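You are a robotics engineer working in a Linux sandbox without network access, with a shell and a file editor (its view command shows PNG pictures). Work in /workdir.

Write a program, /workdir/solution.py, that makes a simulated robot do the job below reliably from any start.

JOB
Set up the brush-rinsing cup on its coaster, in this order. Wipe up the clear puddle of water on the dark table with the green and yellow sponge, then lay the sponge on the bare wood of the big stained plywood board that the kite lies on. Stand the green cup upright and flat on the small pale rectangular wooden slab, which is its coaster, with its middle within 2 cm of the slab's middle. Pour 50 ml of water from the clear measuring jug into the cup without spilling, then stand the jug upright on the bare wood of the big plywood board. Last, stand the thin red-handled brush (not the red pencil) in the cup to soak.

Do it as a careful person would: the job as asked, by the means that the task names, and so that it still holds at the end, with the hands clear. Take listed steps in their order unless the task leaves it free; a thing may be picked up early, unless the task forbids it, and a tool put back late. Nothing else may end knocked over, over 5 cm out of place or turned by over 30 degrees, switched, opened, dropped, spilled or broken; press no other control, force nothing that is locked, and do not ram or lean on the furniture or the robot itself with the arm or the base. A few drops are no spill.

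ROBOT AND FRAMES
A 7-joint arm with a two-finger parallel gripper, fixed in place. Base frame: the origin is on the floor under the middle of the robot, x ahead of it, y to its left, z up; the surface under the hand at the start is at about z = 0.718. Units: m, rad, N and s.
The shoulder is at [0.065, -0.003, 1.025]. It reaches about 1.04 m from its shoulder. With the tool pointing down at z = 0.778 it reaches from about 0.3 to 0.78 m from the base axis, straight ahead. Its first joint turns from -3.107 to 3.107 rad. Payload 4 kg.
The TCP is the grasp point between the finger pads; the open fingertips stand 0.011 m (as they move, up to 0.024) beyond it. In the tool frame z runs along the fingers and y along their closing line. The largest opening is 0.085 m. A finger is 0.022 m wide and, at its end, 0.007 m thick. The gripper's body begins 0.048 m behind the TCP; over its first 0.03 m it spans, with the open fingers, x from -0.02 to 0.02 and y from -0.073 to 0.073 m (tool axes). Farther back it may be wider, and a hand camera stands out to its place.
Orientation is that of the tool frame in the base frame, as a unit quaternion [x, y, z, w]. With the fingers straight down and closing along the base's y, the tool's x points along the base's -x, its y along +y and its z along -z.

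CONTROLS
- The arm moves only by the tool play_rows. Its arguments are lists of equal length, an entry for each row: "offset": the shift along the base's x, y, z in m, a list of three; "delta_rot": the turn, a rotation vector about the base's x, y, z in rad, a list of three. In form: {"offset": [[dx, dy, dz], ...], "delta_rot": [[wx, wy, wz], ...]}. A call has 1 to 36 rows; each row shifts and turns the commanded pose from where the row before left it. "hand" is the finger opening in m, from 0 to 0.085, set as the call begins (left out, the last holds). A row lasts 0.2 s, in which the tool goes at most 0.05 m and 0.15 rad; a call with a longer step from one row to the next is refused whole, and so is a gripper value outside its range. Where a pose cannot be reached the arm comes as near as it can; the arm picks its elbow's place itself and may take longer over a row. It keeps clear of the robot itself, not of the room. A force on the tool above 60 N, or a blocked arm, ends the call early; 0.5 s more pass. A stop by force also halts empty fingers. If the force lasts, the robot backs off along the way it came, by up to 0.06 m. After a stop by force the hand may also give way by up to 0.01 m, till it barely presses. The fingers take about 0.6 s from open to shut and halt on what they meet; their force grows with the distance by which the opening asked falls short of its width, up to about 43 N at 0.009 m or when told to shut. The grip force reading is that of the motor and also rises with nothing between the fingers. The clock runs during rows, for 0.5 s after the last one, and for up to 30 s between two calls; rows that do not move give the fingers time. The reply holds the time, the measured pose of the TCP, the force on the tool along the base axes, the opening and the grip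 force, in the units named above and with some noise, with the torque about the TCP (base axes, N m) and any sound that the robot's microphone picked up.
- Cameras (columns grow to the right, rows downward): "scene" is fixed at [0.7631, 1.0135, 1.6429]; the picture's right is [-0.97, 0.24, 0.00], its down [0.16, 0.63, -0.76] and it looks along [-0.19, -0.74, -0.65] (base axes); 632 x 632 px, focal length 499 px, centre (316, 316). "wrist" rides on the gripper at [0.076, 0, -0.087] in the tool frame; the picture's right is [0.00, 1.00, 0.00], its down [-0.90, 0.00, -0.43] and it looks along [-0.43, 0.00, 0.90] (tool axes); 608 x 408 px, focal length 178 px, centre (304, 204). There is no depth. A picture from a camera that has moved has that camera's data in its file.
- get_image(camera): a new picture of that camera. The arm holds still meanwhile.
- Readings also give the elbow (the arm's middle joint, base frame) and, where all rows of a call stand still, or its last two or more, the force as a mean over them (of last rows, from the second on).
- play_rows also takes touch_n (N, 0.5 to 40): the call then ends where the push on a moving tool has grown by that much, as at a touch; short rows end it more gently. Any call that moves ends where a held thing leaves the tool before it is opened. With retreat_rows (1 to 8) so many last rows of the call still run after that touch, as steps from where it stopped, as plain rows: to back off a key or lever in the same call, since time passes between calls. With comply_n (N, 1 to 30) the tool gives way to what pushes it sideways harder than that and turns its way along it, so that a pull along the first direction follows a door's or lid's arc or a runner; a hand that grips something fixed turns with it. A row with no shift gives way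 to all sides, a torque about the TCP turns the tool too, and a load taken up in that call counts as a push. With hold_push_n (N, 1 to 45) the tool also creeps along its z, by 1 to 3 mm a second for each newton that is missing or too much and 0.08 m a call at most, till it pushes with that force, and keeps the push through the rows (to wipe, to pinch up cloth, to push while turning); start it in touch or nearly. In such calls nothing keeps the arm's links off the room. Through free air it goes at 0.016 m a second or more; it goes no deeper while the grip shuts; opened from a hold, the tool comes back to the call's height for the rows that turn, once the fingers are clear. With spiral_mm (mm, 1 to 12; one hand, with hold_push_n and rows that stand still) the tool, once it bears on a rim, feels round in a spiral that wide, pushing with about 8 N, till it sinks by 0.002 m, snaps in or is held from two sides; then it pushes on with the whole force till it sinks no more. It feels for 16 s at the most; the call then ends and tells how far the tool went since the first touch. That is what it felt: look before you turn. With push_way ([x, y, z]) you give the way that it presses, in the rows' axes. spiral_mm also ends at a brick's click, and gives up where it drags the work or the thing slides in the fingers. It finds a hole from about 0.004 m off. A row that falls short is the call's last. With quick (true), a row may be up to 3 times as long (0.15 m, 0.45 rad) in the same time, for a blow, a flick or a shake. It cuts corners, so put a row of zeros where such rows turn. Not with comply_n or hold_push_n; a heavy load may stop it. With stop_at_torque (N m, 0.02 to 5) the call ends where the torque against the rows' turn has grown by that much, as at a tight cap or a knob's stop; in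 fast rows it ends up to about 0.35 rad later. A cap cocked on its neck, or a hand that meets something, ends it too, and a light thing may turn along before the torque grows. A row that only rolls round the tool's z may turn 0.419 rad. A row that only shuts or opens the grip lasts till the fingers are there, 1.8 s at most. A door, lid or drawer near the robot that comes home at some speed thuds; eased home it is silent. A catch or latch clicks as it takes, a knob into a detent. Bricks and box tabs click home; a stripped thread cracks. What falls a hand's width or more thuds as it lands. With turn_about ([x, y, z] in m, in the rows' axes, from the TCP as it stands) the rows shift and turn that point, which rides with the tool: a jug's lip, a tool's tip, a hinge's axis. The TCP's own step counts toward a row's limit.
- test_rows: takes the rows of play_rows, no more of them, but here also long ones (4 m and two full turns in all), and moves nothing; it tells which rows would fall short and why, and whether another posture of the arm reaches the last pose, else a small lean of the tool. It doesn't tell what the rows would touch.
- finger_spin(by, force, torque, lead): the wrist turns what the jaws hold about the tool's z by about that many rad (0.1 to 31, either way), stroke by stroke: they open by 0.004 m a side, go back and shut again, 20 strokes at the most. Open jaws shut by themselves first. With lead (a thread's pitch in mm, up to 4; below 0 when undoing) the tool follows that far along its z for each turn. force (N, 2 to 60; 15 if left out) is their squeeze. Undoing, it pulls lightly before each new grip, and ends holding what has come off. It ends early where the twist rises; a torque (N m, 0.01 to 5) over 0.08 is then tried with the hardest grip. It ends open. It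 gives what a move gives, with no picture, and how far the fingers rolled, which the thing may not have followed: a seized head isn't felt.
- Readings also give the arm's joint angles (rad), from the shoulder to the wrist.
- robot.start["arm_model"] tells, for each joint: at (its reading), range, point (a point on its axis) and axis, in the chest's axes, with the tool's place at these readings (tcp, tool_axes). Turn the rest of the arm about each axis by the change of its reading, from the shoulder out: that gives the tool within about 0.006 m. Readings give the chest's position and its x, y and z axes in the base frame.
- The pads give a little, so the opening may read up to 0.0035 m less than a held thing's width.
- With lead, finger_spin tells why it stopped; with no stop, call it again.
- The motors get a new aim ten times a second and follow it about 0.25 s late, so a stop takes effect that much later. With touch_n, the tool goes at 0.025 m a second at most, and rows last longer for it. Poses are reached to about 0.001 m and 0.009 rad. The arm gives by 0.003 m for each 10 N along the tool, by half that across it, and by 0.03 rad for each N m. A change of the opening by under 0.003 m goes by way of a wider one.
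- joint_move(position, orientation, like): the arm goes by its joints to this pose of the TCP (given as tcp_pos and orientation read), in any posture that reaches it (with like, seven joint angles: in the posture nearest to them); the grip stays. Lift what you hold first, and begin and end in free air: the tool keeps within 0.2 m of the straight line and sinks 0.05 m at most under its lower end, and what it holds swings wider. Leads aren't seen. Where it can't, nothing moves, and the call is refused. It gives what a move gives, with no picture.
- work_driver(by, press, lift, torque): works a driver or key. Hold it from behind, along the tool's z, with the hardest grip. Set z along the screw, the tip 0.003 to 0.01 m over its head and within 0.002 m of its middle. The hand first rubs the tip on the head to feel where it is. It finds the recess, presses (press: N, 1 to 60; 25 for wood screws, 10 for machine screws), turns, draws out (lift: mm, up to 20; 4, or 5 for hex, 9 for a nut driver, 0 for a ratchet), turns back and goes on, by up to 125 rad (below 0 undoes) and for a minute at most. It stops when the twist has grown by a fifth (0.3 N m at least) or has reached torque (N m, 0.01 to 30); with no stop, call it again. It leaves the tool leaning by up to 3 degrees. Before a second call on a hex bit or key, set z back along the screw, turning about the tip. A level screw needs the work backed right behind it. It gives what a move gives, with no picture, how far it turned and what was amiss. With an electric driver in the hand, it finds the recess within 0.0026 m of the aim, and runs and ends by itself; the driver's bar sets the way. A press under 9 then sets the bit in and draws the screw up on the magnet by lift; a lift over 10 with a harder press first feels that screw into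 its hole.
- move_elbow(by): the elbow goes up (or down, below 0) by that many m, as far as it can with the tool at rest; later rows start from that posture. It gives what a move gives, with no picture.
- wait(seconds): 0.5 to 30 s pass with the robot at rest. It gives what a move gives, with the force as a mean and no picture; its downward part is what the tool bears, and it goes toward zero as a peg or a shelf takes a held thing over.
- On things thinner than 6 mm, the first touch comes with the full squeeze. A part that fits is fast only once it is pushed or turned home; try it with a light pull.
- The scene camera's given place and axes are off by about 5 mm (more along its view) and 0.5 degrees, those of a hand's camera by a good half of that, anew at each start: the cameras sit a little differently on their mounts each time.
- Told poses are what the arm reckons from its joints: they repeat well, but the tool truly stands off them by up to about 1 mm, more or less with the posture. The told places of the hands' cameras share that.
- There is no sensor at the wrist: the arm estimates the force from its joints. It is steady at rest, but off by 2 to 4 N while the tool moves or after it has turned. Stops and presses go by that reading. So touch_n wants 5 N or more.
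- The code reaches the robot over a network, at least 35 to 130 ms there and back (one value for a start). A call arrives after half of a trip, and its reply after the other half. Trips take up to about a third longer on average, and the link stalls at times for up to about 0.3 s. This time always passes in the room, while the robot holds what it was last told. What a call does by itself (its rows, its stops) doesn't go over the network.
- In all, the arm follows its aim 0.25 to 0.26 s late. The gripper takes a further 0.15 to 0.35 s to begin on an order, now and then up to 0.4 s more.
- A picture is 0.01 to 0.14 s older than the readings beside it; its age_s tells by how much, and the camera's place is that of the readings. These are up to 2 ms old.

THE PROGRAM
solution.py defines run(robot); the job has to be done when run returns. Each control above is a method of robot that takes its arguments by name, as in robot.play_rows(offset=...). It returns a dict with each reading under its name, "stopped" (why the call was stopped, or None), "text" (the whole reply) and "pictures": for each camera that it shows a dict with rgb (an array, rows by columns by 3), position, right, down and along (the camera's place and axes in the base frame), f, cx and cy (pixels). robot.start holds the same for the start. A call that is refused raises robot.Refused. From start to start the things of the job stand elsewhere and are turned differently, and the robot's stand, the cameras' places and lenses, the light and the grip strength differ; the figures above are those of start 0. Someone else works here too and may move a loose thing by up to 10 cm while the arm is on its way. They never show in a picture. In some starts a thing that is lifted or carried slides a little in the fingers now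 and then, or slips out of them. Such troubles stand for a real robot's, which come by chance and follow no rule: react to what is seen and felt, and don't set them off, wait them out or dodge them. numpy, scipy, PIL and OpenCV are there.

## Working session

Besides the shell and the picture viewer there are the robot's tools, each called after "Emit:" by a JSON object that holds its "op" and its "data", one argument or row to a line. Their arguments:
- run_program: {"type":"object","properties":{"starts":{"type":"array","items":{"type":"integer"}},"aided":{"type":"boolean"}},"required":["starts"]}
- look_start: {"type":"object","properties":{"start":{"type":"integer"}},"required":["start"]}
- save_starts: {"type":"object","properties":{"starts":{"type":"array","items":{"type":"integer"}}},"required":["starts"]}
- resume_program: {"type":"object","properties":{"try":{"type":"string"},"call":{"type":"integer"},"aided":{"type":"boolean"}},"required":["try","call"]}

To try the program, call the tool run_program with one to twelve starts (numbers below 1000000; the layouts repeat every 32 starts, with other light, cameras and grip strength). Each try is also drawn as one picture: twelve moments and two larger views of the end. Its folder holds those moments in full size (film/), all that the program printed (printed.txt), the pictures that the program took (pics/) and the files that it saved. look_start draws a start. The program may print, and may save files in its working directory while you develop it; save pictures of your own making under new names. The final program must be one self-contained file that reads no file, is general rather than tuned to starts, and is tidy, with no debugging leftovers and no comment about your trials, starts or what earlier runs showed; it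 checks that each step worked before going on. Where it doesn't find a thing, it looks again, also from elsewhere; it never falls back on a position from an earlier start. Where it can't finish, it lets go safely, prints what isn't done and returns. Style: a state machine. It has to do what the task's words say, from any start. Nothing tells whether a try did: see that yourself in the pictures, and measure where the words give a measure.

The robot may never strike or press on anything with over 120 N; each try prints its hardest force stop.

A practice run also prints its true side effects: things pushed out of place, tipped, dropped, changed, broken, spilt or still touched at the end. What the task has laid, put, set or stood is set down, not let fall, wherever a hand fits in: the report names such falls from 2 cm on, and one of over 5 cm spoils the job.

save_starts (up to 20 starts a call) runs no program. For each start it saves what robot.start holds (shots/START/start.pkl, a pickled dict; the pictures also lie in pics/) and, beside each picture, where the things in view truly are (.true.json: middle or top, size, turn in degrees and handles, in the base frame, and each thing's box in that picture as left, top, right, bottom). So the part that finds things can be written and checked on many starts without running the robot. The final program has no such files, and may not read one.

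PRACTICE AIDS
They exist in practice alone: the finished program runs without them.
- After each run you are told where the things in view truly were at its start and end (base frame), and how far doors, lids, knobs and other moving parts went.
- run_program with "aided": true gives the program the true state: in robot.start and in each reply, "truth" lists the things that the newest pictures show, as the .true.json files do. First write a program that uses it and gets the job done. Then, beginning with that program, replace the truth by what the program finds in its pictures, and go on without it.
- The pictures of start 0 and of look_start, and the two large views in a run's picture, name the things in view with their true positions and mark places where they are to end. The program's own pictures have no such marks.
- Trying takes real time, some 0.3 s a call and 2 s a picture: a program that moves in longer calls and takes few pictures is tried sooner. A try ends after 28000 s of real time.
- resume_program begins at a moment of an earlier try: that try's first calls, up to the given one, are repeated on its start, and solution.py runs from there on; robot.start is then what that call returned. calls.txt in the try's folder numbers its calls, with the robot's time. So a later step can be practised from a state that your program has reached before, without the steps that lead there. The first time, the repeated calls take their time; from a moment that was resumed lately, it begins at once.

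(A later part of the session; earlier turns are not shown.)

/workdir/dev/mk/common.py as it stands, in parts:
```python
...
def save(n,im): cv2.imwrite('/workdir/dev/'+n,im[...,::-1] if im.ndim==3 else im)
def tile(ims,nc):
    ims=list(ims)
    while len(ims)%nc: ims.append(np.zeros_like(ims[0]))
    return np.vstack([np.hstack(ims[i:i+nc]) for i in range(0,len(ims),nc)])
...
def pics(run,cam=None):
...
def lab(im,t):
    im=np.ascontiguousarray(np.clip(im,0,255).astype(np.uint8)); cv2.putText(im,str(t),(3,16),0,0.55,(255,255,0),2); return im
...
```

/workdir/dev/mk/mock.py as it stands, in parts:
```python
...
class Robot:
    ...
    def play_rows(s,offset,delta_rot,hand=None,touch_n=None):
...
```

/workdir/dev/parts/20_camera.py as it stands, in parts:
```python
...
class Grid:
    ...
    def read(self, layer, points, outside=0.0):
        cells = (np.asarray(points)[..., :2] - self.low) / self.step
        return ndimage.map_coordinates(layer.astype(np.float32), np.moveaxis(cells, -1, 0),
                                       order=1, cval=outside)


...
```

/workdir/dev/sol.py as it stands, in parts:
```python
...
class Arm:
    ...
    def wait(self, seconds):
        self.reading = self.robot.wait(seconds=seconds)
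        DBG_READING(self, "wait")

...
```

Emit:
{"op": "run_program", "data": {
  "starts": [77,78,79,80,81,82,83,84,85,86]
}}

```text
start 77: the program ran to its end; ended at 347 s after 180 calls; force stops 0; side effects: none; picture: runs/030_start77/film.png
truly, at the start (base frame, m): sponge middle [0.388, -0.023, 0.734]; plywood work board top [0.91, 0.02, 0.72], turned -90.0 degrees; rinse cup middle [0.32, 0.45, 0.761], turned -90.0 degrees; dye sample board middle [0.334, 0.261, 0.722], turned -96.0 degrees; measuring jug middle [0.54, 0.532, 0.79], turned 116.0 degrees; glue brush middle [0.523, 0.226, 0.722], turned -20.0 degrees
truly, at the end (base frame, m): sponge middle [0.702, 0.056, 0.736]; plywood work board top [0.91, 0.02, 0.72], turned -90.0 degrees; rinse cup middle [0.336, 0.26, 0.77], turned -91.0 degrees; dye sample board middle [0.335, 0.261, 0.722], turned -96.0 degrees; measuring jug middle [0.669, 0.252, 0.792], turned 169.0 degrees; glue brush middle [0.313, 0.268, 0.802], turned -20.0 degrees; paper offcut middle [0.552, -0.02, 0.719], its own corners [[0.532, -0.007, 0.723], [0.535, -0.044, 0.719], [0.567, -0.055, 0.718], [0.568, 0.005, 0.718]], 100% lying open; paper scrap middle [0.713, 0.133, 0.721], its own corners [[0.7, 0.138, 0.72], [0.715, 0.12, 0.72], [0.724, 0.126, 0.72], [0.712, 0.147, 0.72]], 100% lying open; paper offcut middle [0.522, -0.053, 0.719], its own corners [[0.5, -0.023, 0.718], [0.469, -0.045, 0.718], [0.558, -0.086, 0.718], [0.555, -0.053, 0.718]], 100% lying open; paper offcut middle [0.547, -0.114, 0.72], its own corners [[0.542, -0.089, 0.718], [0.533, -0.13, 0.718], [0.558, -0.123, 0.72], [0.559, -0.103, 0.718]], 100% lying open; paper offcut middle [0.49, -0.087, 0.72], its own corners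 [[0.468, -0.048, 0.718], [0.478, -0.1, 0.722], [0.507, -0.13, 0.718], [0.499, -0.026, 0.718]], 100% lying open; paper offcut middle [0.523, -0.135, 0.72], its own corners [[0.502, -0.127, 0.719], [0.507, -0.137, 0.719], [0.545, -0.149, 0.718], [0.531, -0.128, 0.718]], 100% lying open; glue jar middle [0.818, 0.196, 0.766], turned -58.0 degrees; paper offcut middle [0.485, -0.158, 0.72], its own corners [[0.449, -0.144, 0.718], [0.46, -0.17, 0.718], [0.494, -0.173, 0.721], [0.518, -0.145, 0.718]], 100% lying open; line spool middle [0.505, -0.228, 0.738], turned -70.0 degrees; small open bag middle [0.505, -0.228, 0.734]
Poured 47 ml.
The job is done.

start 78: the program ran to its end; ended at 655 s after 335 calls; force stops 0; side effects: none; picture: runs/030_start78/film.png
truly, at the start (base frame, m): sponge middle [0.394, -0.074, 0.734]; plywood work board top [0.91, 0.07, 0.72], turned -90.0 degrees; rinse cup middle [0.306, 0.487, 0.761], turned 117.0 degrees; dye sample board middle [0.35, 0.3, 0.722], turned -90.0 degrees; measuring jug middle [0.539, 0.531, 0.79], turned -101.0 degrees; glue brush middle [0.325, 0.104, 0.721], turned 80.0 degrees; paper offcut middle [0.522, -0.003, 0.719], its own corners [[0.5, 0.027, 0.718], [0.469, 0.004, 0.718], [0.558, -0.036, 0.718], [0.555, -0.003, 0.718]], 100% lying open; paper offcut middle [0.552, 0.03, 0.719], its own corners [[0.532, 0.043, 0.723], [0.535, 0.006, 0.719], [0.567, -0.005, 0.718], [0.568, 0.054, 0.718]], 100% lying open; paper offcut middle [0.49, -0.037, 0.72], its own corners [[0.468, 0.002, 0.718], [0.478, -0.05, 0.722], [0.507, -0.08, 0.718], [0.499, 0.024, 0.718]], 100% lying open; paper offcut middle [0.547, -0.064, 0.72], its own corners [[0.542, -0.039, 0.718], [0.533, -0.08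, 0.718], [0.558, -0.073, 0.72], [0.559, -0.053, 0.718]], 100% lying open; paper offcut middle [0.523, -0.085, 0.72], its own corners [[0.502, -0.077, 0.719], [0.507, -0.087, 0.719], [0.545, -0.1, 0.718], [0.531, -0.078, 0.718]], 100% lying open; paper offcut middle [0.485, -0.108, 0.72], its own corners [[0.449, -0.094, 0.718], [0.46, -0.12, 0.718], [0.494, -0.123, 0.721], [0.518, -0.095, 0.718]], 100% lying open; line spool middle [0.505, -0.178, 0.738], turned -70.0 degrees; small open bag middle [0.505, -0.178, 0.734]; paper scrap middle [0.713, 0.183, 0.721], its own corners [[0.7, 0.187, 0.72], [0.715, 0.17, 0.72], [0.724, 0.176, 0.72], [0.712, 0.197, 0.72]], 100% lying open
truly, at the end (base frame, m): sponge middle [0.699, 0.108, 0.736]; plywood work board top [0.91, 0.07, 0.72], turned -90.0 degrees; rinse cup middle [0.351, 0.3, 0.77], turned 104.0 degrees; dye sample board middle [0.35, 0.3, 0.722], turned -90.0 degrees; measuring jug middle [0.685, 0.286, 0.792], turned -174.0 degrees; glue brush middle [0.365, 0.28, 0.802], turned 124.0 degrees; paper offcut middle [0.552, 0.03, 0.719], its own corners [[0.532, 0.043, 0.723], [0.535, 0.006, 0.719], [0.567, -0.005, 0.718], [0.568, 0.054, 0.718]], 100% lying open; paper offcut middle [0.522, -0.003, 0.719], its own corners [[0.5, 0.027, 0.718], [0.469, 0.004, 0.718], [0.558, -0.036, 0.718], [0.555, -0.003, 0.718]], 100% lying open; paper scrap middle [0.713, 0.183, 0.721], its own corners [[0.7, 0.187, 0.72], [0.715, 0.17, 0.72], [0.724, 0.176, 0.72], [0.712, 0.197, 0.72]], 100% lying open; paper offcut middle [0.547, -0.064, 0.72], its own corners [[0.542, -0.039, 0.718], [0.533, -0.08, 0.718], [0.558, -0.073, 0.72], [0.559, -0.053, 0.718]], 100% lying open; paper offcut middle [0.49, -0.037, 0.72], its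 own corners [[0.468, 0.002, 0.718], [0.478, -0.05, 0.722], [0.507, -0.08, 0.718], [0.499, 0.024, 0.718]], 100% lying open; paper offcut middle [0.523, -0.085, 0.72], its own corners [[0.502, -0.077, 0.719], [0.507, -0.087, 0.719], [0.545, -0.1, 0.718], [0.531, -0.078, 0.718]], 100% lying open; glue jar middle [0.818, 0.246, 0.766], turned -58.0 degrees; paper offcut middle [0.485, -0.108, 0.72], its own corners [[0.449, -0.094, 0.718], [0.46, -0.12, 0.718], [0.494, -0.123, 0.721], [0.518, -0.095, 0.718]], 100% lying open; line spool middle [0.505, -0.178, 0.738], turned -70.0 degrees; small open bag middle [0.505, -0.178, 0.734]
Could not take the sponge: the sponge is not safe in the fingers
Could not stand the cup on its coaster: stopped in row 11: the held thing left the tool; the commanded pose is now the measured one
The cup has left the fingers.
The cup is no longer where it was.
Could not pour 50 ml into the cup: the jug has slid too far in the fingers
Could not pour 50 ml into the cup: the jug has slid too far in the fingers
Poured 54 ml.
The job is done.

start 79: the program ran to its end; ended at 347 s after 176 calls; force stops 0; side effects: none; picture: runs/030_start79/film.png
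truly, at the start (base frame, m): sponge middle [0.242, -0.192, 0.734]; plywood work board top [0.91, -0.08, 0.72], turned -90.0 degrees; rinse cup middle [0.327, 0.332, 0.761], turned -155.0 degrees; dye sample board middle [0.35, 0.15, 0.722], turned -90.0 degrees; measuring jug middle [0.366, 0.528, 0.79], turned 166.0 degrees; glue brush middle [0.55, 0.062, 0.721], turned 80.0 degrees
truly, at the end (base frame, m): sponge middle [0.697, -0.043, 0.736]; plywood work board top [0.91, -0.08, 0.72], turned -90.0 degrees; rinse cup middle [0.351, 0.149, 0.77], turned -154.0 degrees; dye sample board middle [0.35, 0.15, 0.722], turned -90.0 degrees; measuring jug middle [0.689, 0.151, 0.792], turned 173.0 degrees; glue brush middle [0.346, 0.125, 0.802], turned 81.0 degrees; paper offcut middle [0.552, -0.12, 0.719], its own corners [[0.532, -0.107, 0.723], [0.535, -0.144, 0.719], [0.567, -0.155, 0.718], [0.568, -0.096, 0.718]], 100% lying open; paper scrap middle [0.713, 0.033, 0.721], its own corners [[0.7, 0.037, 0.72], [0.715, 0.02, 0.72], [0.724, 0.026, 0.72], [0.712, 0.047, 0.72]], 100% lying open; paper offcut middle [0.522, -0.153, 0.719], its own corners [[0.5, -0.123, 0.718], [0.469, -0.146, 0.718], [0.558, -0.186, 0.718], [0.555, -0.153, 0.718]], 100% lying open; paper offcut middle [0.547, -0.214, 0.72], its own corners [[0.542, -0.189, 0.718], [0.533, -0.23, 0.718], [0.558, -0.223, 0.72], [0.559, -0.203, 0.718]], 100% lying open; paper offcut middle [0.49, -0.187, 0.72], its own corners [[0.468, -0.148, 0.718], [0.478, -0.2, 0.722], [0.507, -0.23, 0.718], [0.499, -0.126, 0.718]], 100% lying open; glue jar middle [0.818, 0.096, 0.766], turned -58.0 degrees; paper offcut middle [0.523, -0.235, 0.72], its own corners [[0.502, -0.227, 0.719], [0.507, -0.237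, 0.719], [0.545, -0.25, 0.718], [0.531, -0.228, 0.718]], 100% lying open; paper offcut middle [0.485, -0.258, 0.72], its own corners [[0.449, -0.244, 0.718], [0.46, -0.27, 0.718], [0.494, -0.273, 0.721], [0.518, -0.245, 0.718]], 100% lying open; line spool middle [0.505, -0.328, 0.738], turned -70.0 degrees; small open bag middle [0.505, -0.328, 0.734]
Poured 49 ml.
The job is done.

start 80: the program ran to its end; ended at 406 s after 216 calls; force stops 0; side effects: none; picture: runs/030_start80/film.png
truly, at the start (base frame, m): sponge middle [0.38, 0.089, 0.734]; plywood work board top [0.91, 0.07, 0.72], turned -90.0 degrees; rinse cup middle [0.304, 0.501, 0.761], turned 14.0 degrees; dye sample board middle [0.35, 0.3, 0.722], turned -90.0 degrees; measuring jug middle [0.515, 0.576, 0.79], turned -5.0 degrees; glue brush middle [0.534, 0.287, 0.722], turned 168.0 degrees; paper offcut middle [0.552, 0.03, 0.719], its own corners [[0.532, 0.043, 0.723], [0.535, 0.006, 0.719], [0.567, -0.005, 0.718], [0.568, 0.054, 0.718]], 100% lying open; paper offcut middle [0.522, -0.003, 0.719], its own corners [[0.5, 0.027, 0.718], [0.469, 0.004, 0.718], [0.558, -0.036, 0.718], [0.555, -0.003, 0.718]], 100% lying open
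truly, at the end (base frame, m): sponge middle [0.702, 0.109, 0.736]; plywood work board top [0.91, 0.07, 0.72], turned -90.0 degrees; rinse cup middle [0.35, 0.302, 0.77], turned 14.0 degrees; dye sample board middle [0.35, 0.3, 0.722], turned -90.0 degrees; measuring jug middle [0.692, 0.278, 0.792], turned -124.0 degrees; glue brush middle [0.374, 0.296, 0.802], turned 168.0 degrees; paper offcut middle [0.552, 0.03, 0.719], its own corners [[0.532, 0.043, 0.723], [0.535, 0.006, 0.719], [0.567, -0.005, 0.718], [0.568, 0.054, 0.718]], 100% lying open; paper scrap middle [0.713, 0.183, 0.721], its own corners [[0.7, 0.187, 0.72], [0.715, 0.17, 0.72], [0.724, 0.176, 0.72], [0.712, 0.197, 0.72]], 100% lying open; paper offcut middle [0.522, -0.003, 0.719], its own corners [[0.5, 0.027, 0.718], [0.469, 0.004, 0.718], [0.558, -0.036, 0.718], [0.555, -0.003, 0.718]], 100% lying open; paper offcut middle [0.547, -0.064, 0.72], its own corners [[0.542, -0.039, 0.718], [0.533, -0.08, 0.718], [0.558, -0.073, 0.72], [0.559, -0.053, 0.718]], 100% lying open; paper offcut middle [0.49, -0.037, 0.72], its own corners [[0.468, 0.002, 0.718], [0.478, -0.05, 0.722], [0.507, -0.08, 0.718], [0.499, 0.024, 0.718]], 100% lying open; paper offcut middle [0.523, -0.085, 0.72], its own corners [[0.502, -0.077, 0.719], [0.507, -0.087, 0.719], [0.545, -0.1, 0.718], [0.531, -0.078, 0.718]], 100% lying open; glue jar middle [0.818, 0.246, 0.766], turned -58.0 degrees; paper offcut middle [0.485, -0.108, 0.72], its own corners [[0.449, -0.094, 0.718], [0.46, -0.12, 0.718], [0.494, -0.123, 0.721], [0.518, -0.095, 0.718]], 100% lying open; line spool middle [0.505, -0.178, 0.738], turned -70.0 degrees; small open bag middle [0.505, -0.178, 0.734]
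Could not bring the jug within easy reach: the jug came to bear too high up
Poured 50 ml.
The job is done.

start 81: the program ran to its end; ended at 334 s after 169 calls; force stops 0; side effects: none; picture: runs/030_start81/film.png
truly, at the start (base frame, m): sponge middle [0.322, -0.203, 0.734]; plywood work board top [0.91, -0.03, 0.72], turned -90.0 degrees; rinse cup middle [0.339, 0.404, 0.761], turned 130.0 degrees; dye sample board middle [0.35, 0.2, 0.722], turned -90.0 degrees; measuring jug middle [0.559, 0.284, 0.79], turned 39.0 degrees; glue brush middle [0.41, 0.014, 0.721], turned 82.0 degrees
truly, at the end (base frame, m): sponge middle [0.703, 0.009, 0.736]; plywood work board top [0.91, -0.03, 0.72], turned -90.0 degrees; rinse cup middle [0.352, 0.204, 0.77], turned 129.0 degrees; dye sample board middle [0.35, 0.2, 0.722], turned -90.0 degrees; measuring jug middle [0.679, 0.184, 0.792], turned -132.0 degrees; glue brush middle [0.347, 0.18, 0.802], turned 78.0 degrees; paper offcut middle [0.552, -0.07, 0.719], its own corners [[0.532, -0.057, 0.723], [0.535, -0.094, 0.719], [0.567, -0.105, 0.718], [0.568, -0.046, 0.718]], 100% lying open; paper scrap middle [0.713, 0.083, 0.721], its own corners [[0.7, 0.087, 0.72], [0.715, 0.07, 0.72], [0.724, 0.076, 0.72], [0.712, 0.097, 0.72]], 100% lying open; paper offcut middle [0.522, -0.103, 0.719], its own corners [[0.5, -0.073, 0.718], [0.469, -0.096, 0.718], [0.558, -0.136, 0.718], [0.555, -0.103, 0.718]], 100% lying open; paper offcut middle [0.547, -0.164, 0.72], its own corners [[0.542, -0.139, 0.718], [0.533, -0.18, 0.718], [0.558, -0.173, 0.72], [0.559, -0.153, 0.718]], 100% lying open; paper offcut middle [0.49, -0.137, 0.72], its own corners [[0.468, -0.098, 0.718], [0.478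, -0.15, 0.722], [0.507, -0.18, 0.718], [0.499, -0.076, 0.718]], 100% lying open; glue jar middle [0.818, 0.146, 0.766], turned -58.0 degrees; paper offcut middle [0.523, -0.185, 0.72], its own corners [[0.502, -0.177, 0.719], [0.507, -0.187, 0.719], [0.545, -0.2, 0.718], [0.531, -0.178, 0.718]], 100% lying open; paper offcut middle [0.485, -0.208, 0.72], its own corners [[0.449, -0.194, 0.718], [0.46, -0.22, 0.718], [0.494, -0.223, 0.721], [0.518, -0.195, 0.718]], 100% lying open; line spool middle [0.505, -0.278, 0.738], turned -70.0 degrees; small open bag middle [0.505, -0.278, 0.734]
Poured 49 ml.
The job is done.

start 82: the program ran to its end; ended at 474 s after 237 calls; force stops 0; side effects: none; picture: runs/030_start82/film.png
truly, at the start (base frame, m): sponge middle [0.248, -0.2, 0.734]; plywood work board top [0.91, -0.03, 0.72], turned -90.0 degrees; rinse cup middle [0.306, 0.399, 0.761], turned -53.0 degrees; dye sample board middle [0.35, 0.2, 0.722], turned -90.0 degrees; measuring jug middle [0.49, 0.426, 0.79], turned -139.0 degrees; glue brush middle [0.37, 0.119, 0.721], turned -2.0 degrees; line spool middle [0.505, -0.278, 0.738], turned -70.0 degrees; paper offcut middle [0.485, -0.208, 0.72], its own corners [[0.449, -0.194, 0.718], [0.46, -0.22, 0.718], [0.494, -0.223, 0.721], [0.518, -0.195, 0.718]], 100% lying open; paper offcut middle [0.49, -0.137, 0.72], its own corners [[0.468, -0.098, 0.718], [0.478, -0.15, 0.722], [0.507, -0.18, 0.718], [0.499, -0.076, 0.718]], 100% lying open; paper offcut middle [0.523, -0.185, 0.72], its own corners [[0.502, -0.177, 0.719], [0.507, -0.187, 0.719], [0.545, -0.2, 0.718], [0.531, -0.178, 0.718]], 100% lying open; small open bag middle [0.505, -0.278, 0.734]; paper offcut middle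 [0.547, -0.164, 0.72], its own corners [[0.542, -0.139, 0.718], [0.533, -0.18, 0.718], [0.558, -0.173, 0.72], [0.559, -0.153, 0.718]], 100% lying open; paper offcut middle [0.522, -0.103, 0.719], its own corners [[0.5, -0.073, 0.718], [0.469, -0.096, 0.718], [0.558, -0.136, 0.718], [0.555, -0.103, 0.718]], 100% lying open; paper offcut middle [0.552, -0.07, 0.719], its own corners [[0.532, -0.057, 0.723], [0.535, -0.094, 0.719], [0.567, -0.105, 0.718], [0.568, -0.046, 0.718]], 100% lying open; paper strip middle [0.683, -0.35, 0.72], its own corners [[0.598, -0.332, 0.72], [0.601, -0.357, 0.72], [0.77, -0.361, 0.72], [0.763, -0.34, 0.72]], 100% lying open
truly, at the end (base frame, m): sponge middle [0.699, 0.005, 0.736]; plywood work board top [0.91, -0.03, 0.72], turned -90.0 degrees; rinse cup middle [0.35, 0.2, 0.77], turned -52.0 degrees; dye sample board middle [0.35, 0.2, 0.722], turned -90.0 degrees; measuring jug middle [0.68, 0.197, 0.792], turned 176.0 degrees; glue brush middle [0.355, 0.177, 0.802], turned 101.0 degrees; paper offcut middle [0.552, -0.07, 0.719], its own corners [[0.532, -0.057, 0.723], [0.535, -0.094, 0.719], [0.567, -0.105, 0.718], [0.568, -0.046, 0.718]], 100% lying open; paper scrap middle [0.713, 0.083, 0.721], its own corners [[0.7, 0.087, 0.72], [0.715, 0.07, 0.72], [0.724, 0.076, 0.72], [0.712, 0.097, 0.72]], 100% lying open; paper offcut middle [0.522, -0.103, 0.719], its own corners [[0.5, -0.073, 0.718], [0.469, -0.096, 0.718], [0.558, -0.136, 0.718], [0.555, -0.103, 0.718]], 100% lying open; paper offcut middle [0.547, -0.164, 0.72], its own corners [[0.542, -0.139, 0.718], [0.533, -0.18, 0.718], [0.558, -0.173, 0.72], [0.559, -0.153, 0.718]], 100% lying open; paper offcut middle [0.49, -0.137, 0.72], its own corners [[0.468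, -0.098, 0.718], [0.478, -0.15, 0.722], [0.507, -0.18, 0.718], [0.499, -0.076, 0.718]], 100% lying open; paper offcut middle [0.523, -0.185, 0.72], its own corners [[0.502, -0.177, 0.719], [0.507, -0.187, 0.719], [0.545, -0.2, 0.718], [0.531, -0.178, 0.718]], 100% lying open; glue jar middle [0.818, 0.146, 0.766], turned -58.0 degrees; paper offcut middle [0.485, -0.208, 0.72], its own corners [[0.449, -0.194, 0.718], [0.46, -0.22, 0.718], [0.494, -0.223, 0.721], [0.518, -0.195, 0.718]], 100% lying open; line spool middle [0.505, -0.278, 0.738], turned -70.0 degrees; small open bag middle [0.505, -0.278, 0.734]
Could not take the sponge: the fingers missed the sponge
Could not take the sponge: the fingers missed the sponge
Poured 49 ml.
The job is done.

start 83: the program ran to its end; ended at 361 s after 175 calls; force stops 0; side effects: none; picture: runs/030_start83/film.png
truly, at the start (base frame, m): sponge middle [0.316, -0.188, 0.734]; plywood work board top [0.91, -0.03, 0.72], turned -90.0 degrees; rinse cup middle [0.336, 0.405, 0.761], turned 8.0 degrees; dye sample board middle [0.335, 0.213, 0.722], turned -157.0 degrees; measuring jug middle [0.524, 0.424, 0.79], turned 6.0 degrees; glue brush middle [0.522, 0.097, 0.721], turned 50.0 degrees
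truly, at the end (base frame, m): sponge middle [0.7, 0.006, 0.736]; plywood work board top [0.91, -0.03, 0.72], turned -90.0 degrees; rinse cup middle [0.337, 0.214, 0.77], turned 7.0 degrees; dye sample board middle [0.336, 0.213, 0.722], turned -158.0 degrees; measuring jug middle [0.675, 0.2, 0.792], turned 164.0 degrees; glue brush middle [0.343, 0.191, 0.803], turned 100.0 degrees; paper offcut middle [0.552, -0.07, 0.719], its own corners [[0.532, -0.057, 0.723], [0.535, -0.094, 0.719], [0.567, -0.105, 0.718], [0.568, -0.046, 0.718]], 100% lying open; paper scrap middle [0.713, 0.083, 0.721], its own corners [[0.7, 0.087, 0.72], [0.715, 0.07, 0.72], [0.724, 0.076, 0.72], [0.712, 0.097, 0.72]], 100% lying open; paper offcut middle [0.522, -0.103, 0.719], its own corners [[0.5, -0.073, 0.718], [0.469, -0.096, 0.718], [0.558, -0.136, 0.718], [0.555, -0.103, 0.718]], 100% lying open; paper offcut middle [0.547, -0.164, 0.72], its own corners [[0.542, -0.139, 0.718], [0.533, -0.18, 0.718], [0.558, -0.173, 0.72], [0.559, -0.153, 0.718]], 100% lying open; paper offcut middle [0.49, -0.137, 0.72], its own corners [[0.468, -0.098, 0.718], [0.478, -0.15, 0.722], [0.507, -0.18, 0.718], [0.499, -0.076, 0.718]], 100% lying open; glue jar middle [0.818, 0.146, 0.766], turned -58.0 degrees; paper offcut middle [0.523, -0.185, 0.72], its own corners [[0.502, -0.177, 0.719], [0.507, -0.187, 0.719], [0.545, -0.2, 0.718], [0.531, -0.178, 0.718]], 100% lying open; paper offcut middle [0.485, -0.208, 0.72], its own corners [[0.449, -0.194, 0.718], [0.46, -0.22, 0.718], [0.494, -0.223, 0.721], [0.518, -0.195, 0.718]], 100% lying open; line spool middle [0.505, -0.278, 0.738], turned -70.0 degrees; small open bag middle [0.505, -0.278, 0.734]
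Poured 46 ml.
The job is done.

start 84: the program ran to its end; ended at 316 s after 162 calls; force stops 0; side effects: none; picture: runs/030_start84/film.png
truly, at the start (base frame, m): sponge middle [0.378, 0.076, 0.734]; plywood work board top [0.91, -0.03, 0.72], turned -90.0 degrees; rinse cup middle [0.32, 0.4, 0.761], turned -90.0 degrees; dye sample board middle [0.35, 0.2, 0.722], turned -90.0 degrees; measuring jug middle [0.386, 0.568, 0.79], turned 81.0 degrees; glue brush middle [0.553, 0.228, 0.721], turned -106.0 degrees
truly, at the end (base frame, m): sponge middle [0.697, 0.008, 0.736]; plywood work board top [0.91, -0.03, 0.72], turned -90.0 degrees; rinse cup middle [0.35, 0.2, 0.77], turned -91.0 degrees; dye sample board middle [0.35, 0.2, 0.722], turned -90.0 degrees; measuring jug middle [0.691, 0.185, 0.792], turned -128.0 degrees; glue brush middle [0.34, 0.222, 0.802], turned -70.0 degrees; paper offcut middle [0.552, -0.07, 0.719], its own corners [[0.532, -0.057, 0.723], [0.535, -0.094, 0.719], [0.567, -0.105, 0.718], [0.568, -0.046, 0.718]], 100% lying open; paper scrap middle [0.713, 0.083, 0.721], its own corners [[0.7, 0.087, 0.72], [0.715, 0.07, 0.72], [0.724, 0.076, 0.72], [0.712, 0.097, 0.72]], 100% lying open; paper offcut middle [0.522, -0.103, 0.719], its own corners [[0.5, -0.073, 0.718], [0.469, -0.096, 0.718], [0.558, -0.136, 0.718], [0.555, -0.103, 0.718]], 100% lying open; paper offcut middle [0.547, -0.164, 0.72], its own corners [[0.542, -0.139, 0.718], [0.533, -0.18, 0.718], [0.558, -0.173, 0.72], [0.559, -0.153, 0.718]], 100% lying open; paper offcut middle [0.49, -0.137, 0.72], its own corners [[0.468, -0.098, 0.718], [0.478, -0.15, 0.722], [0.507, -0.18, 0.718], [0.499, -0.076, 0.718]], 100% lying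 open; glue jar middle [0.818, 0.146, 0.766], turned -58.0 degrees; paper offcut middle [0.523, -0.185, 0.72], its own corners [[0.502, -0.177, 0.719], [0.507, -0.187, 0.719], [0.545, -0.2, 0.718], [0.531, -0.178, 0.718]], 100% lying open; paper offcut middle [0.485, -0.208, 0.72], its own corners [[0.449, -0.194, 0.718], [0.46, -0.22, 0.718], [0.494, -0.223, 0.721], [0.518, -0.195, 0.718]], 100% lying open; line spool middle [0.505, -0.278, 0.738], turned -70.0 degrees; small open bag middle [0.505, -0.278, 0.734]
Poured 48 ml.
The job is done.

start 85: the program ran to its end; ended at 420 s after 214 calls; force stops 0; side effects: none; picture: runs/030_start85/film.png
truly, at the start (base frame, m): sponge middle [0.407, 0.008, 0.734]; plywood work board top [0.91, 0.07, 0.72], turned -90.0 degrees; rinse cup middle [0.319, 0.482, 0.761], turned -93.0 degrees; dye sample board middle [0.35, 0.3, 0.722], turned -90.0 degrees; measuring jug middle [0.527, 0.517, 0.79], turned 129.0 degrees; glue brush middle [0.344, 0.137, 0.721], turned -22.0 degrees
truly, at the end (base frame, m): sponge middle [0.699, 0.108, 0.736]; plywood work board top [0.91, 0.07, 0.72], turned -90.0 degrees; rinse cup middle [0.35, 0.302, 0.77], turned -93.0 degrees; dye sample board middle [0.35, 0.3, 0.722], turned -90.0 degrees; measuring jug middle [0.679, 0.277, 0.792], turned -124.0 degrees; glue brush middle [0.342, 0.325, 0.802], turned -71.0 degrees; paper offcut middle [0.552, 0.03, 0.719], its own corners [[0.532, 0.043, 0.723], [0.535, 0.006, 0.719], [0.567, -0.005, 0.718], [0.568, 0.054, 0.718]], 100% lying open; paper scrap middle [0.713, 0.183, 0.721], its own corners [[0.7, 0.187, 0.72], [0.715, 0.17, 0.72], [0.724, 0.176, 0.72], [0.712, 0.197, 0.72]], 100% lying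 open; paper offcut middle [0.522, -0.003, 0.719], its own corners [[0.5, 0.027, 0.718], [0.469, 0.004, 0.718], [0.558, -0.036, 0.718], [0.555, -0.003, 0.718]], 100% lying open; paper offcut middle [0.547, -0.064, 0.72], its own corners [[0.542, -0.039, 0.718], [0.533, -0.08, 0.718], [0.558, -0.073, 0.72], [0.559, -0.053, 0.718]], 100% lying open; paper offcut middle [0.49, -0.037, 0.72], its own corners [[0.468, 0.002, 0.718], [0.478, -0.05, 0.722], [0.507, -0.08, 0.718], [0.499, 0.024, 0.718]], 100% lying open; paper offcut middle [0.523, -0.085, 0.72], its own corners [[0.502, -0.077, 0.719], [0.507, -0.087, 0.719], [0.545, -0.1, 0.718], [0.531, -0.078, 0.718]], 100% lying open; glue jar middle [0.818, 0.246, 0.766], turned -58.0 degrees; paper offcut middle [0.485, -0.108, 0.72], its own corners [[0.449, -0.094, 0.718], [0.46, -0.12, 0.718], [0.494, -0.123, 0.721], [0.518, -0.095, 0.718]], 100% lying open; line spool middle [0.505, -0.178, 0.738], turned -70.0 degrees; small open bag middle [0.505, -0.178, 0.734]
Poured 50 ml.
Could not stand the brush in the cup: stopped in row 9: the held thing left the tool; the commanded pose is now the measured one
The brush has left the fingers.
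The brush is no longer where it was.
The job is done.

start 86: the program ran to its end; ended at 319 s after 167 calls; force stops 0; side effects: none; picture: runs/030_start86/film.png
truly, at the start (base frame, m): sponge middle [0.362, -0.147, 0.734]; plywood work board top [0.91, -0.08, 0.72], turned -90.0 degrees; rinse cup middle [0.32, 0.35, 0.761], turned -90.0 degrees; dye sample board middle [0.35, 0.15, 0.722], turned -90.0 degrees; measuring jug middle [0.55, 0.341, 0.79], turned -19.0 degrees; glue brush middle [0.378, 0.034, 0.721], turned 166.0 degrees; paper offcut middle [0.552, -0.12, 0.719], its own corners [[0.532, -0.107, 0.723], [0.535, -0.144, 0.719], [0.567, -0.155, 0.718], [0.568, -0.096, 0.718]], 100% lying open; paper offcut middle [0.522, -0.153, 0.719], its own corners [[0.5, -0.123, 0.718], [0.469, -0.146, 0.718], [0.558, -0.186, 0.718], [0.555, -0.153, 0.718]], 100% lying open; paper offcut middle [0.49, -0.187, 0.72], its own corners [[0.468, -0.148, 0.718], [0.478, -0.2, 0.722], [0.507, -0.23, 0.718], [0.499, -0.126, 0.718]], 100% lying open; paper offcut middle [0.547, -0.214, 0.72], its own corners [[0.542, -0.189, 0.718], [0.533, -0.23, 0.718], [0.558, -0.223, 0.72], [0.559, -0.203, 0.718]], 100% lying open; paper offcut middle [0.523, -0.235, 0.72], its own corners [[0.502, -0.227, 0.719], [0.507, -0.237, 0.719], [0.545, -0.25, 0.718], [0.531, -0.228, 0.718]], 100% lying open; paper offcut middle [0.485, -0.258, 0.72], its own corners [[0.449, -0.244, 0.718], [0.46, -0.27, 0.718], [0.494, -0.273, 0.721], [0.518, -0.245, 0.718]], 100% lying open; paper scrap middle [0.713, 0.033, 0.721], its own corners [[0.7, 0.037, 0.72], [0.715, 0.02, 0.72], [0.724, 0.026, 0.72], [0.712, 0.047, 0.72]], 100% lying open; line spool middle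 [0.505, -0.328, 0.738], turned -70.0 degrees; small open bag middle [0.505, -0.328, 0.734]
truly, at the end (base frame, m): sponge middle [0.697, -0.044, 0.736]; plywood work board top [0.91, -0.08, 0.72], turned -90.0 degrees; rinse cup middle [0.35, 0.149, 0.77], turned -91.0 degrees; dye sample board middle [0.35, 0.15, 0.722], turned -90.0 degrees; measuring jug middle [0.702, 0.128, 0.792], turned -137.0 degrees; glue brush middle [0.366, 0.131, 0.802], turned 131.0 degrees; paper offcut middle [0.552, -0.12, 0.719], its own corners [[0.532, -0.107, 0.723], [0.535, -0.144, 0.719], [0.567, -0.155, 0.718], [0.568, -0.096, 0.718]], 100% lying open; paper scrap middle [0.713, 0.033, 0.721], its own corners [[0.7, 0.037, 0.72], [0.715, 0.02, 0.72], [0.724, 0.026, 0.72], [0.712, 0.047, 0.72]], 100% lying open; paper offcut middle [0.522, -0.153, 0.719], its own corners [[0.5, -0.123, 0.718], [0.469, -0.146, 0.718], [0.558, -0.186, 0.718], [0.555, -0.153, 0.718]], 100% lying open; paper offcut middle [0.547, -0.214, 0.72], its own corners [[0.542, -0.189, 0.718], [0.533, -0.23, 0.718], [0.558, -0.223, 0.72], [0.559, -0.203, 0.718]], 100% lying open; paper offcut middle [0.49, -0.187, 0.72], its own corners [[0.468, -0.148, 0.718], [0.478, -0.2, 0.722], [0.507, -0.23, 0.718], [0.499, -0.126, 0.718]], 100% lying open; glue jar middle [0.818, 0.096, 0.766], turned -58.0 degrees; paper offcut middle [0.523, -0.235, 0.72], its own corners [[0.502, -0.227, 0.719], [0.507, -0.237, 0.719], [0.545, -0.25, 0.718], [0.531, -0.228, 0.718]], 100% lying open; paper offcut middle [0.485, -0.258, 0.72], its own corners [[0.449, -0.244, 0.718], [0.46, -0.27, 0.718], [0.494, -0.273, 0.721], [0.518, -0.245, 0.718]], 100% lying open; line spool middle [0.505, -0.328, 0.738], turned -70.0 degrees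; small open bag middle [0.505, -0.328, 0.734]
Poured 51 ml.
The job is done.
```

```bash
cd /workdir/dev; rm -f a.png b.png; python w5.py 030; python - <<'E'
from common import *
a=cv2.imread('a.png'); b=cv2.imread('b.png'); b=cv2.resize(b,(1200,800),interpolation=cv2.INTER_AREA); cv2.imwrite('a.png',np.vstack([a,b]))
P=pics((30,82),'wrist')[9:25]
save('b.png',tile([lab(cv2.resize(p['rgb'][60:380,104:504],(300,240)),p['name'][:3]) for p in P],4))
E
sed -n 16,56p ../runs/030_start82/calls.txt | cut -c1-60 | paste - - - -
```

```text
16 33.2 s play_rows	17 33.4 s get_image	18 37.3 s play_rows	19 37.4 s get_image
20 45.3 s play_rows	21 47.5 s joint_move	22 47.6 s get_image	23 51.4 s play_rows
24 51.5 s get_image	25 53.3 s play_rows	26 53.4 s get_image	27 56.1 s play_rows
28 56.2 s get_image	29 57.5 s play_rows	30 58.6 s wait	31 60.3 s play_rows
32 62.1 s play_rows	33 65.8 s play_rows	34 65.9 s get_image	35 67.6 s play_rows
36 71.3 s play_rows	37 71.4 s get_image	38 73.2 s play_rows	39 73.3 s get_image
40 75.9 s play_rows	41 76.1 s get_image	42 77.8 s play_rows	43 78.9 s wait
44 80.2 s play_rows	45 82.0 s play_rows	46 85.6 s play_rows	47 85.8 s get_image
48 87.4 s play_rows	49 91.0 s play_rows	50 91.3 s get_image	51 93.1 s play_rows
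52 93.2 s get_image	53 95.9 s play_rows	54 96.0 s get_image	55 97.5 s play_rows
56 99.3 s play_rows			
```

View /workdir/dev/a.png

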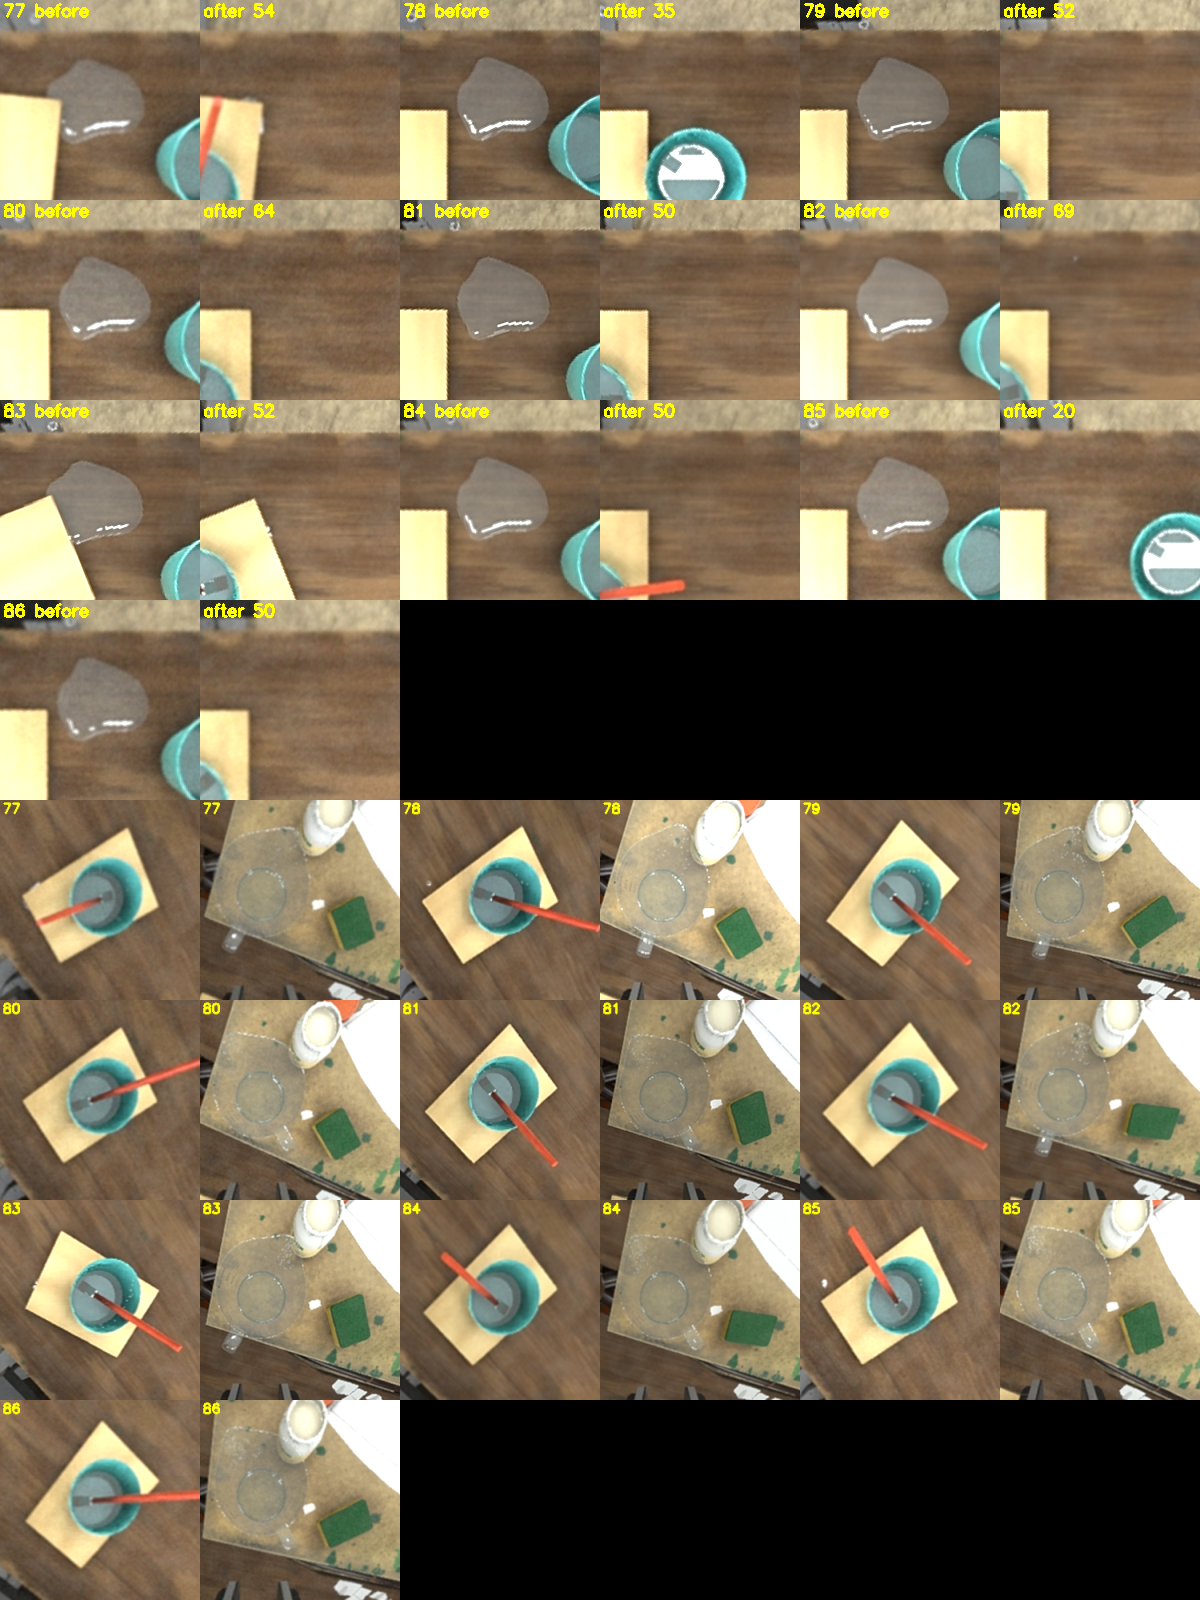

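View /workdir/dev/b.png

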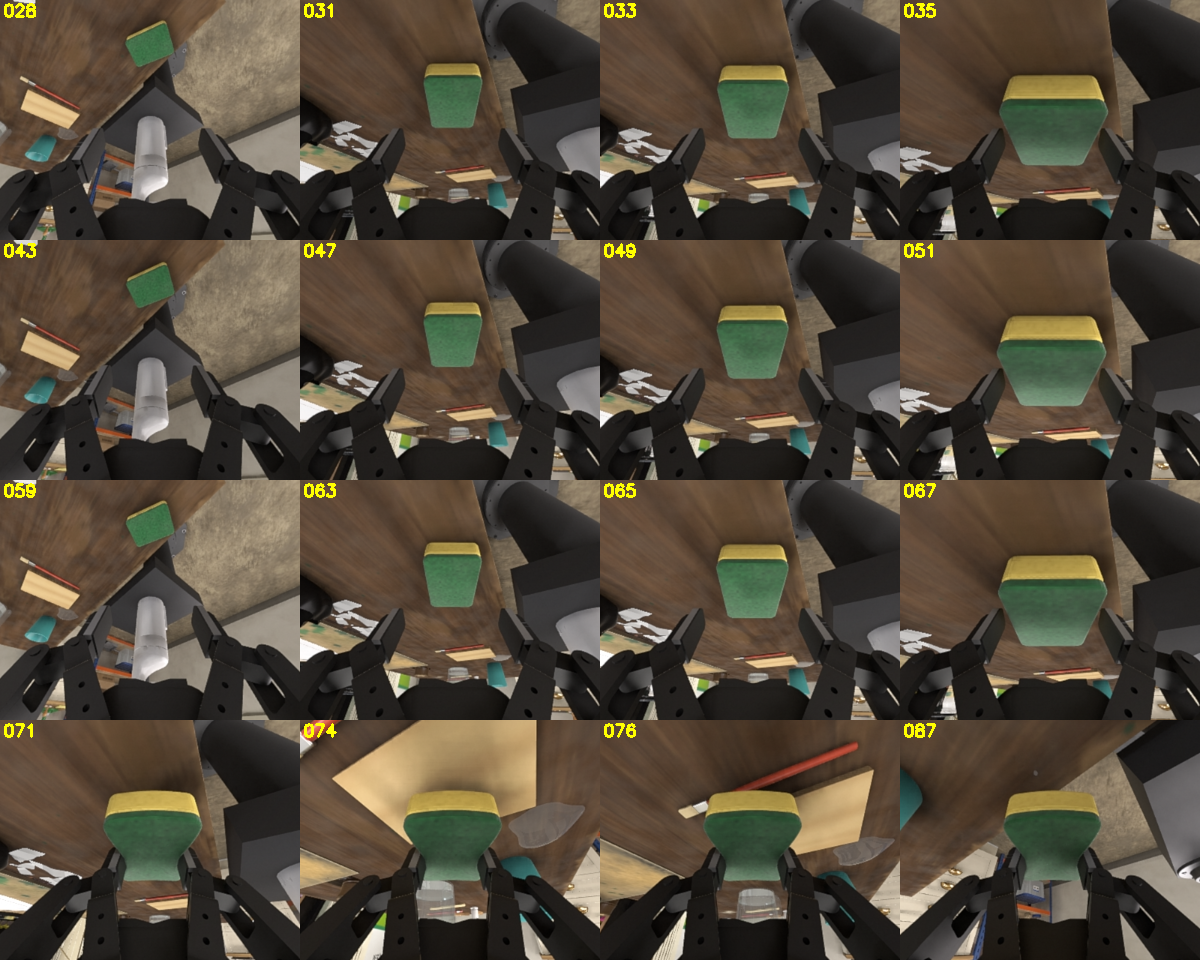

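```bash
cd /workdir/dev; python - <<'E'
import glob,re,numpy as np
for d in sorted(glob.glob('../runs/02[357]_*')):
    L=open(d+'/log.txt').read()
    x=np.array([(float(a),float(b)) for a,b in re.findall(r' g ([\d.]+) ([-\d.]+)',L.split('== TAKE_CUP')[0])]); h=x[(x[:,0]>0.04)&(x[:,0]<0.06)]
    y=np.array([(float(a),float(b)) for a,b in re.findall(r' g ([\d.]+) ([-\d.]+)',L)]); e=y[(y[:,0]>0.083)|((y[:,0]>0.022)&(y[:,0]<0.037))]
    j=y[(y[:,0]<0.005)]
    print(d[-2:],'held gap',h[:,0].min(),h[:,0].max(),'F',h[0,1],h[:,1].min(),np.median(h[:,1]).round(1),'| empty',np.median(e[:,1]),e[:,1].max(),'| jug',np.median(j[:,1]).round())
E
cat > ../solution.py <<'E'
def run(robot):
    z=dict(offset=[[0,0,0]],delta_rot=[[0,0,0]])
    def p(t,r): print(t,r['t'],r['finger_gap'],r['finger_force'])
    p('start',robot.start)
    for i in range(3): p('wait',robot.wait(seconds=0.5))
    p('lift',robot.play_rows(offset=[[0,0,0.007]]*5,delta_rot=[[0,0,0]]*5))
    for i in range(3): p('wait',robot.wait(seconds=0.5))
    p('down',robot.play_rows(offset=[[0,0,-0.007]]*5,delta_rot=[[0,0,0]]*5))
    for h in (0.0445,0.041):
        p(h,robot.play_rows(hand=h,**z)); p('wait',robot.wait(seconds=0.5))
    robot.play_rows(hand=0.085,**z); robot.play_rows(offset=[[0,0,0.01]]*5,delta_rot=[[0,0,0]]*5)
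    p('empty',robot.play_rows(hand=0.0481,**z))
    for i in range(3): p('wait',robot.wait(seconds=0.5))
E
```

```text
34 held gap 0.0495 0.0504 F 5.6 4.1 4.9 | empty 0.1 0.2 | jug 25.0
41 held gap 0.0492 0.0496 F 5.7 3.8 4.3 | empty 0.1 0.2 | jug 37.0
42 held gap 0.0493 0.0497 F 6.4 4.3 5.0 | empty 0.0 0.2 | jug 40.0
43 held gap 0.0492 0.05 F 5.4 4.0 4.7 | empty 0.1 0.2 | jug 36.0
44 held gap 0.0501 0.0504 F 5.4 3.5 4.5 | empty 0.0 0.3 | jug 22.0
47 held gap 0.0492 0.0496 F 5.8 3.9 4.9 | empty 0.0 0.4 | jug 20.0
44 held gap 0.0501 0.0504 F 5.8 3.9 4.6 | empty 0.1 0.2 | jug 23.0
46 held gap 0.0496 0.05 F 5.8 4.1 4.7 | empty 0.1 0.4 | jug 27.0
47 held gap 0.0488 0.0499 F 5.9 3.8 4.4 | empty 0.0 0.2 | jug 20.0
48 held gap 0.0505 0.0508 F 5.6 4.0 5.0 | empty 0.1 0.3 | jug 19.0
49 held gap 0.0488 0.0499 F 5.8 4.2 4.8 | empty 0.0 0.4 | jug 31.0
50 held gap 0.0492 0.0496 F 5.8 3.9 4.8 | empty 0.0 0.2 | jug 41.0
51 held gap 0.0502 0.0505 F 6.1 4.0 4.7 | empty 0.1 0.2 | jug 20.0
52 held gap 0.0493 0.0495 F 5.8 4.1 4.9 | empty 0.1 0.2 | jug 25.0
53 held gap 0.0491 0.0497 F 5.9 3.9 5.0 | empty 0.1 0.2 | jug 35.0
54 held gap 0.048 0.0496 F 6.5 3.8 5.1 | empty 0.1 0.3 | jug 33.0
55 held gap 0.0495 0.0502 F 5.7 3.9 4.6 | empty 0.1 0.2 | jug 31.0
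56 held gap 0.0493 0.0496 F 6.1 3.9 4.6 | empty 0.1 0.4 | jug 40.0
57 held gap 0.0486 0.0498 F 6.0 4.2 5.1 | empty 0.1 0.5 | jug 26.0
58 held gap 0.0492 0.0513 F 5.6 4.0 4.9 | empty 0.1 0.2 | jug 17.0
59 held gap 0.0468 0.0472 F 6.9 4.6 5.6 | empty 0.1 0.2 | jug 28.0
60 held gap 0.0492 0.0499 F 5.5 3.6 4.5 | empty 0.1 0.5 | jug 21.0
61 held gap 0.0496 0.05 F 6.0 4.2 4.8 | empty 0.1 0.2 | jug 28.0
62 held gap 0.0496 0.0504 F 5.6 3.8 4.8 | empty 0.1 0.2 | jug 26.0
63 held gap 0.0484 0.0489 F 6.4 4.1 4.6 | empty 0.0 0.2 | jug 39.0
64 held gap 0.05 0.0508 F 5.6 3.7 4.2 | empty 0.1 0.2 | jug 20.0
```

Emit:
{"op": "resume_program", "data": {
  "try": "030_start82",
  "call": 29
}}

```text
start 82: the program ran to its end; ended at 82 s after 18 calls; force stops 0; side effects: none; picture: runs/031_start82/film.png
truly, at the start (base frame, m): sponge middle [0.248, -0.2, 0.734]; plywood work board top [0.91, -0.03, 0.72], turned -90.0 degrees; rinse cup middle [0.306, 0.399, 0.761], turned -53.0 degrees; dye sample board middle [0.35, 0.2, 0.722], turned -90.0 degrees; measuring jug middle [0.49, 0.426, 0.79], turned -139.0 degrees; glue brush middle [0.37, 0.119, 0.721], turned -2.0 degrees; line spool middle [0.505, -0.278, 0.738], turned -70.0 degrees; paper offcut middle [0.485, -0.208, 0.72], its own corners [[0.449, -0.194, 0.718], [0.46, -0.22, 0.718], [0.494, -0.223, 0.721], [0.518, -0.195, 0.718]], 100% lying open; paper offcut middle [0.49, -0.137, 0.72], its own corners [[0.468, -0.098, 0.718], [0.478, -0.15, 0.722], [0.507, -0.18, 0.718], [0.499, -0.076, 0.718]], 100% lying open; paper offcut middle [0.523, -0.185, 0.72], its own corners [[0.502, -0.177, 0.719], [0.507, -0.187, 0.719], [0.545, -0.2, 0.718], [0.531, -0.178, 0.718]], 100% lying open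; small open bag middle [0.505, -0.278, 0.734]; paper offcut middle [0.547, -0.164, 0.72], its own corners [[0.542, -0.139, 0.718], [0.533, -0.18, 0.718], [0.558, -0.173, 0.72], [0.559, -0.153, 0.718]], 100% lying open; paper offcut middle [0.522, -0.103, 0.719], its own corners [[0.5, -0.073, 0.718], [0.469, -0.096, 0.718], [0.558, -0.136, 0.718], [0.555, -0.103, 0.718]], 100% lying open; paper offcut middle [0.552, -0.07, 0.719], its own corners [[0.532, -0.057, 0.723], [0.535, -0.094, 0.719], [0.567, -0.105, 0.718], [0.568, -0.046, 0.718]], 100% lying open; paper strip middle [0.683, -0.35, 0.72], its own corners [[0.598, -0.332, 0.72], [0.601, -0.357, 0.72], [0.77, -0.361, 0.72], [0.763, -0.34, 0.72]], 100% lying open
truly, at the end (base frame, m): sponge middle [0.249, -0.199, 0.734]; plywood work board top [0.91, -0.03, 0.72], turned -90.0 degrees; rinse cup middle [0.306, 0.399, 0.761], turned -53.0 degrees; dye sample board middle [0.35, 0.2, 0.722], turned -90.0 degrees; measuring jug middle [0.49, 0.426, 0.79], turned -139.0 degrees; glue brush middle [0.37, 0.119, 0.721], turned -2.0 degrees; paper offcut middle [0.485, -0.208, 0.72], its own corners [[0.449, -0.194, 0.718], [0.46, -0.22, 0.718], [0.494, -0.223, 0.721], [0.518, -0.195, 0.718]], 100% lying open; paper offcut middle [0.49, -0.137, 0.72], its own corners [[0.468, -0.098, 0.718], [0.478, -0.15, 0.722], [0.507, -0.18, 0.718], [0.499, -0.076, 0.718]], 100% lying open; line spool middle [0.505, -0.278, 0.738], turned -70.0 degrees; small open bag middle [0.505, -0.278, 0.734]; paper offcut middle [0.523, -0.185, 0.72], its own corners [[0.502, -0.177, 0.719], [0.507, -0.187, 0.719], [0.545, -0.2, 0.718], [0.531, -0.178, 0.718]], 100% lying open; paper offcut middle [0.522, -0.103, 0.719], its own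 corners [[0.5, -0.073, 0.718], [0.469, -0.096, 0.718], [0.558, -0.136, 0.718], [0.555, -0.103, 0.718]], 100% lying open; paper offcut middle [0.547, -0.164, 0.72], its own corners [[0.542, -0.139, 0.718], [0.533, -0.18, 0.718], [0.558, -0.173, 0.72], [0.559, -0.153, 0.718]], 100% lying open; paper offcut middle [0.552, -0.07, 0.719], its own corners [[0.532, -0.057, 0.723], [0.535, -0.094, 0.719], [0.567, -0.105, 0.718], [0.568, -0.046, 0.718]], 100% lying open
start 57.5 0.0416 9.1
wait 58.6 0.0481 6.7
wait 59.8 0.0481 6.2
wait 60.9 0.0481 6.5
lift 62.5 0.0472 5.1
wait 63.7 0.0472 5.1
wait 64.8 0.0472 4.4
wait 65.9 0.0472 5.0
down 67.5 0.0481 6.7
0.0445 69.3 0.0464 6.9
wait 70.5 0.0455 6.8
0.041 72.3 0.0409 8.8
wait 73.5 0.0419 7.4
empty 78.0 0.0484 0.0
wait 79.2 0.0484 0.1
wait 80.3 0.0484 0.0
wait 81.5 0.0484 0.0
```

```bash
cd /workdir; cp dev/final_solution.py solution.py
```

```text
(no output)
```

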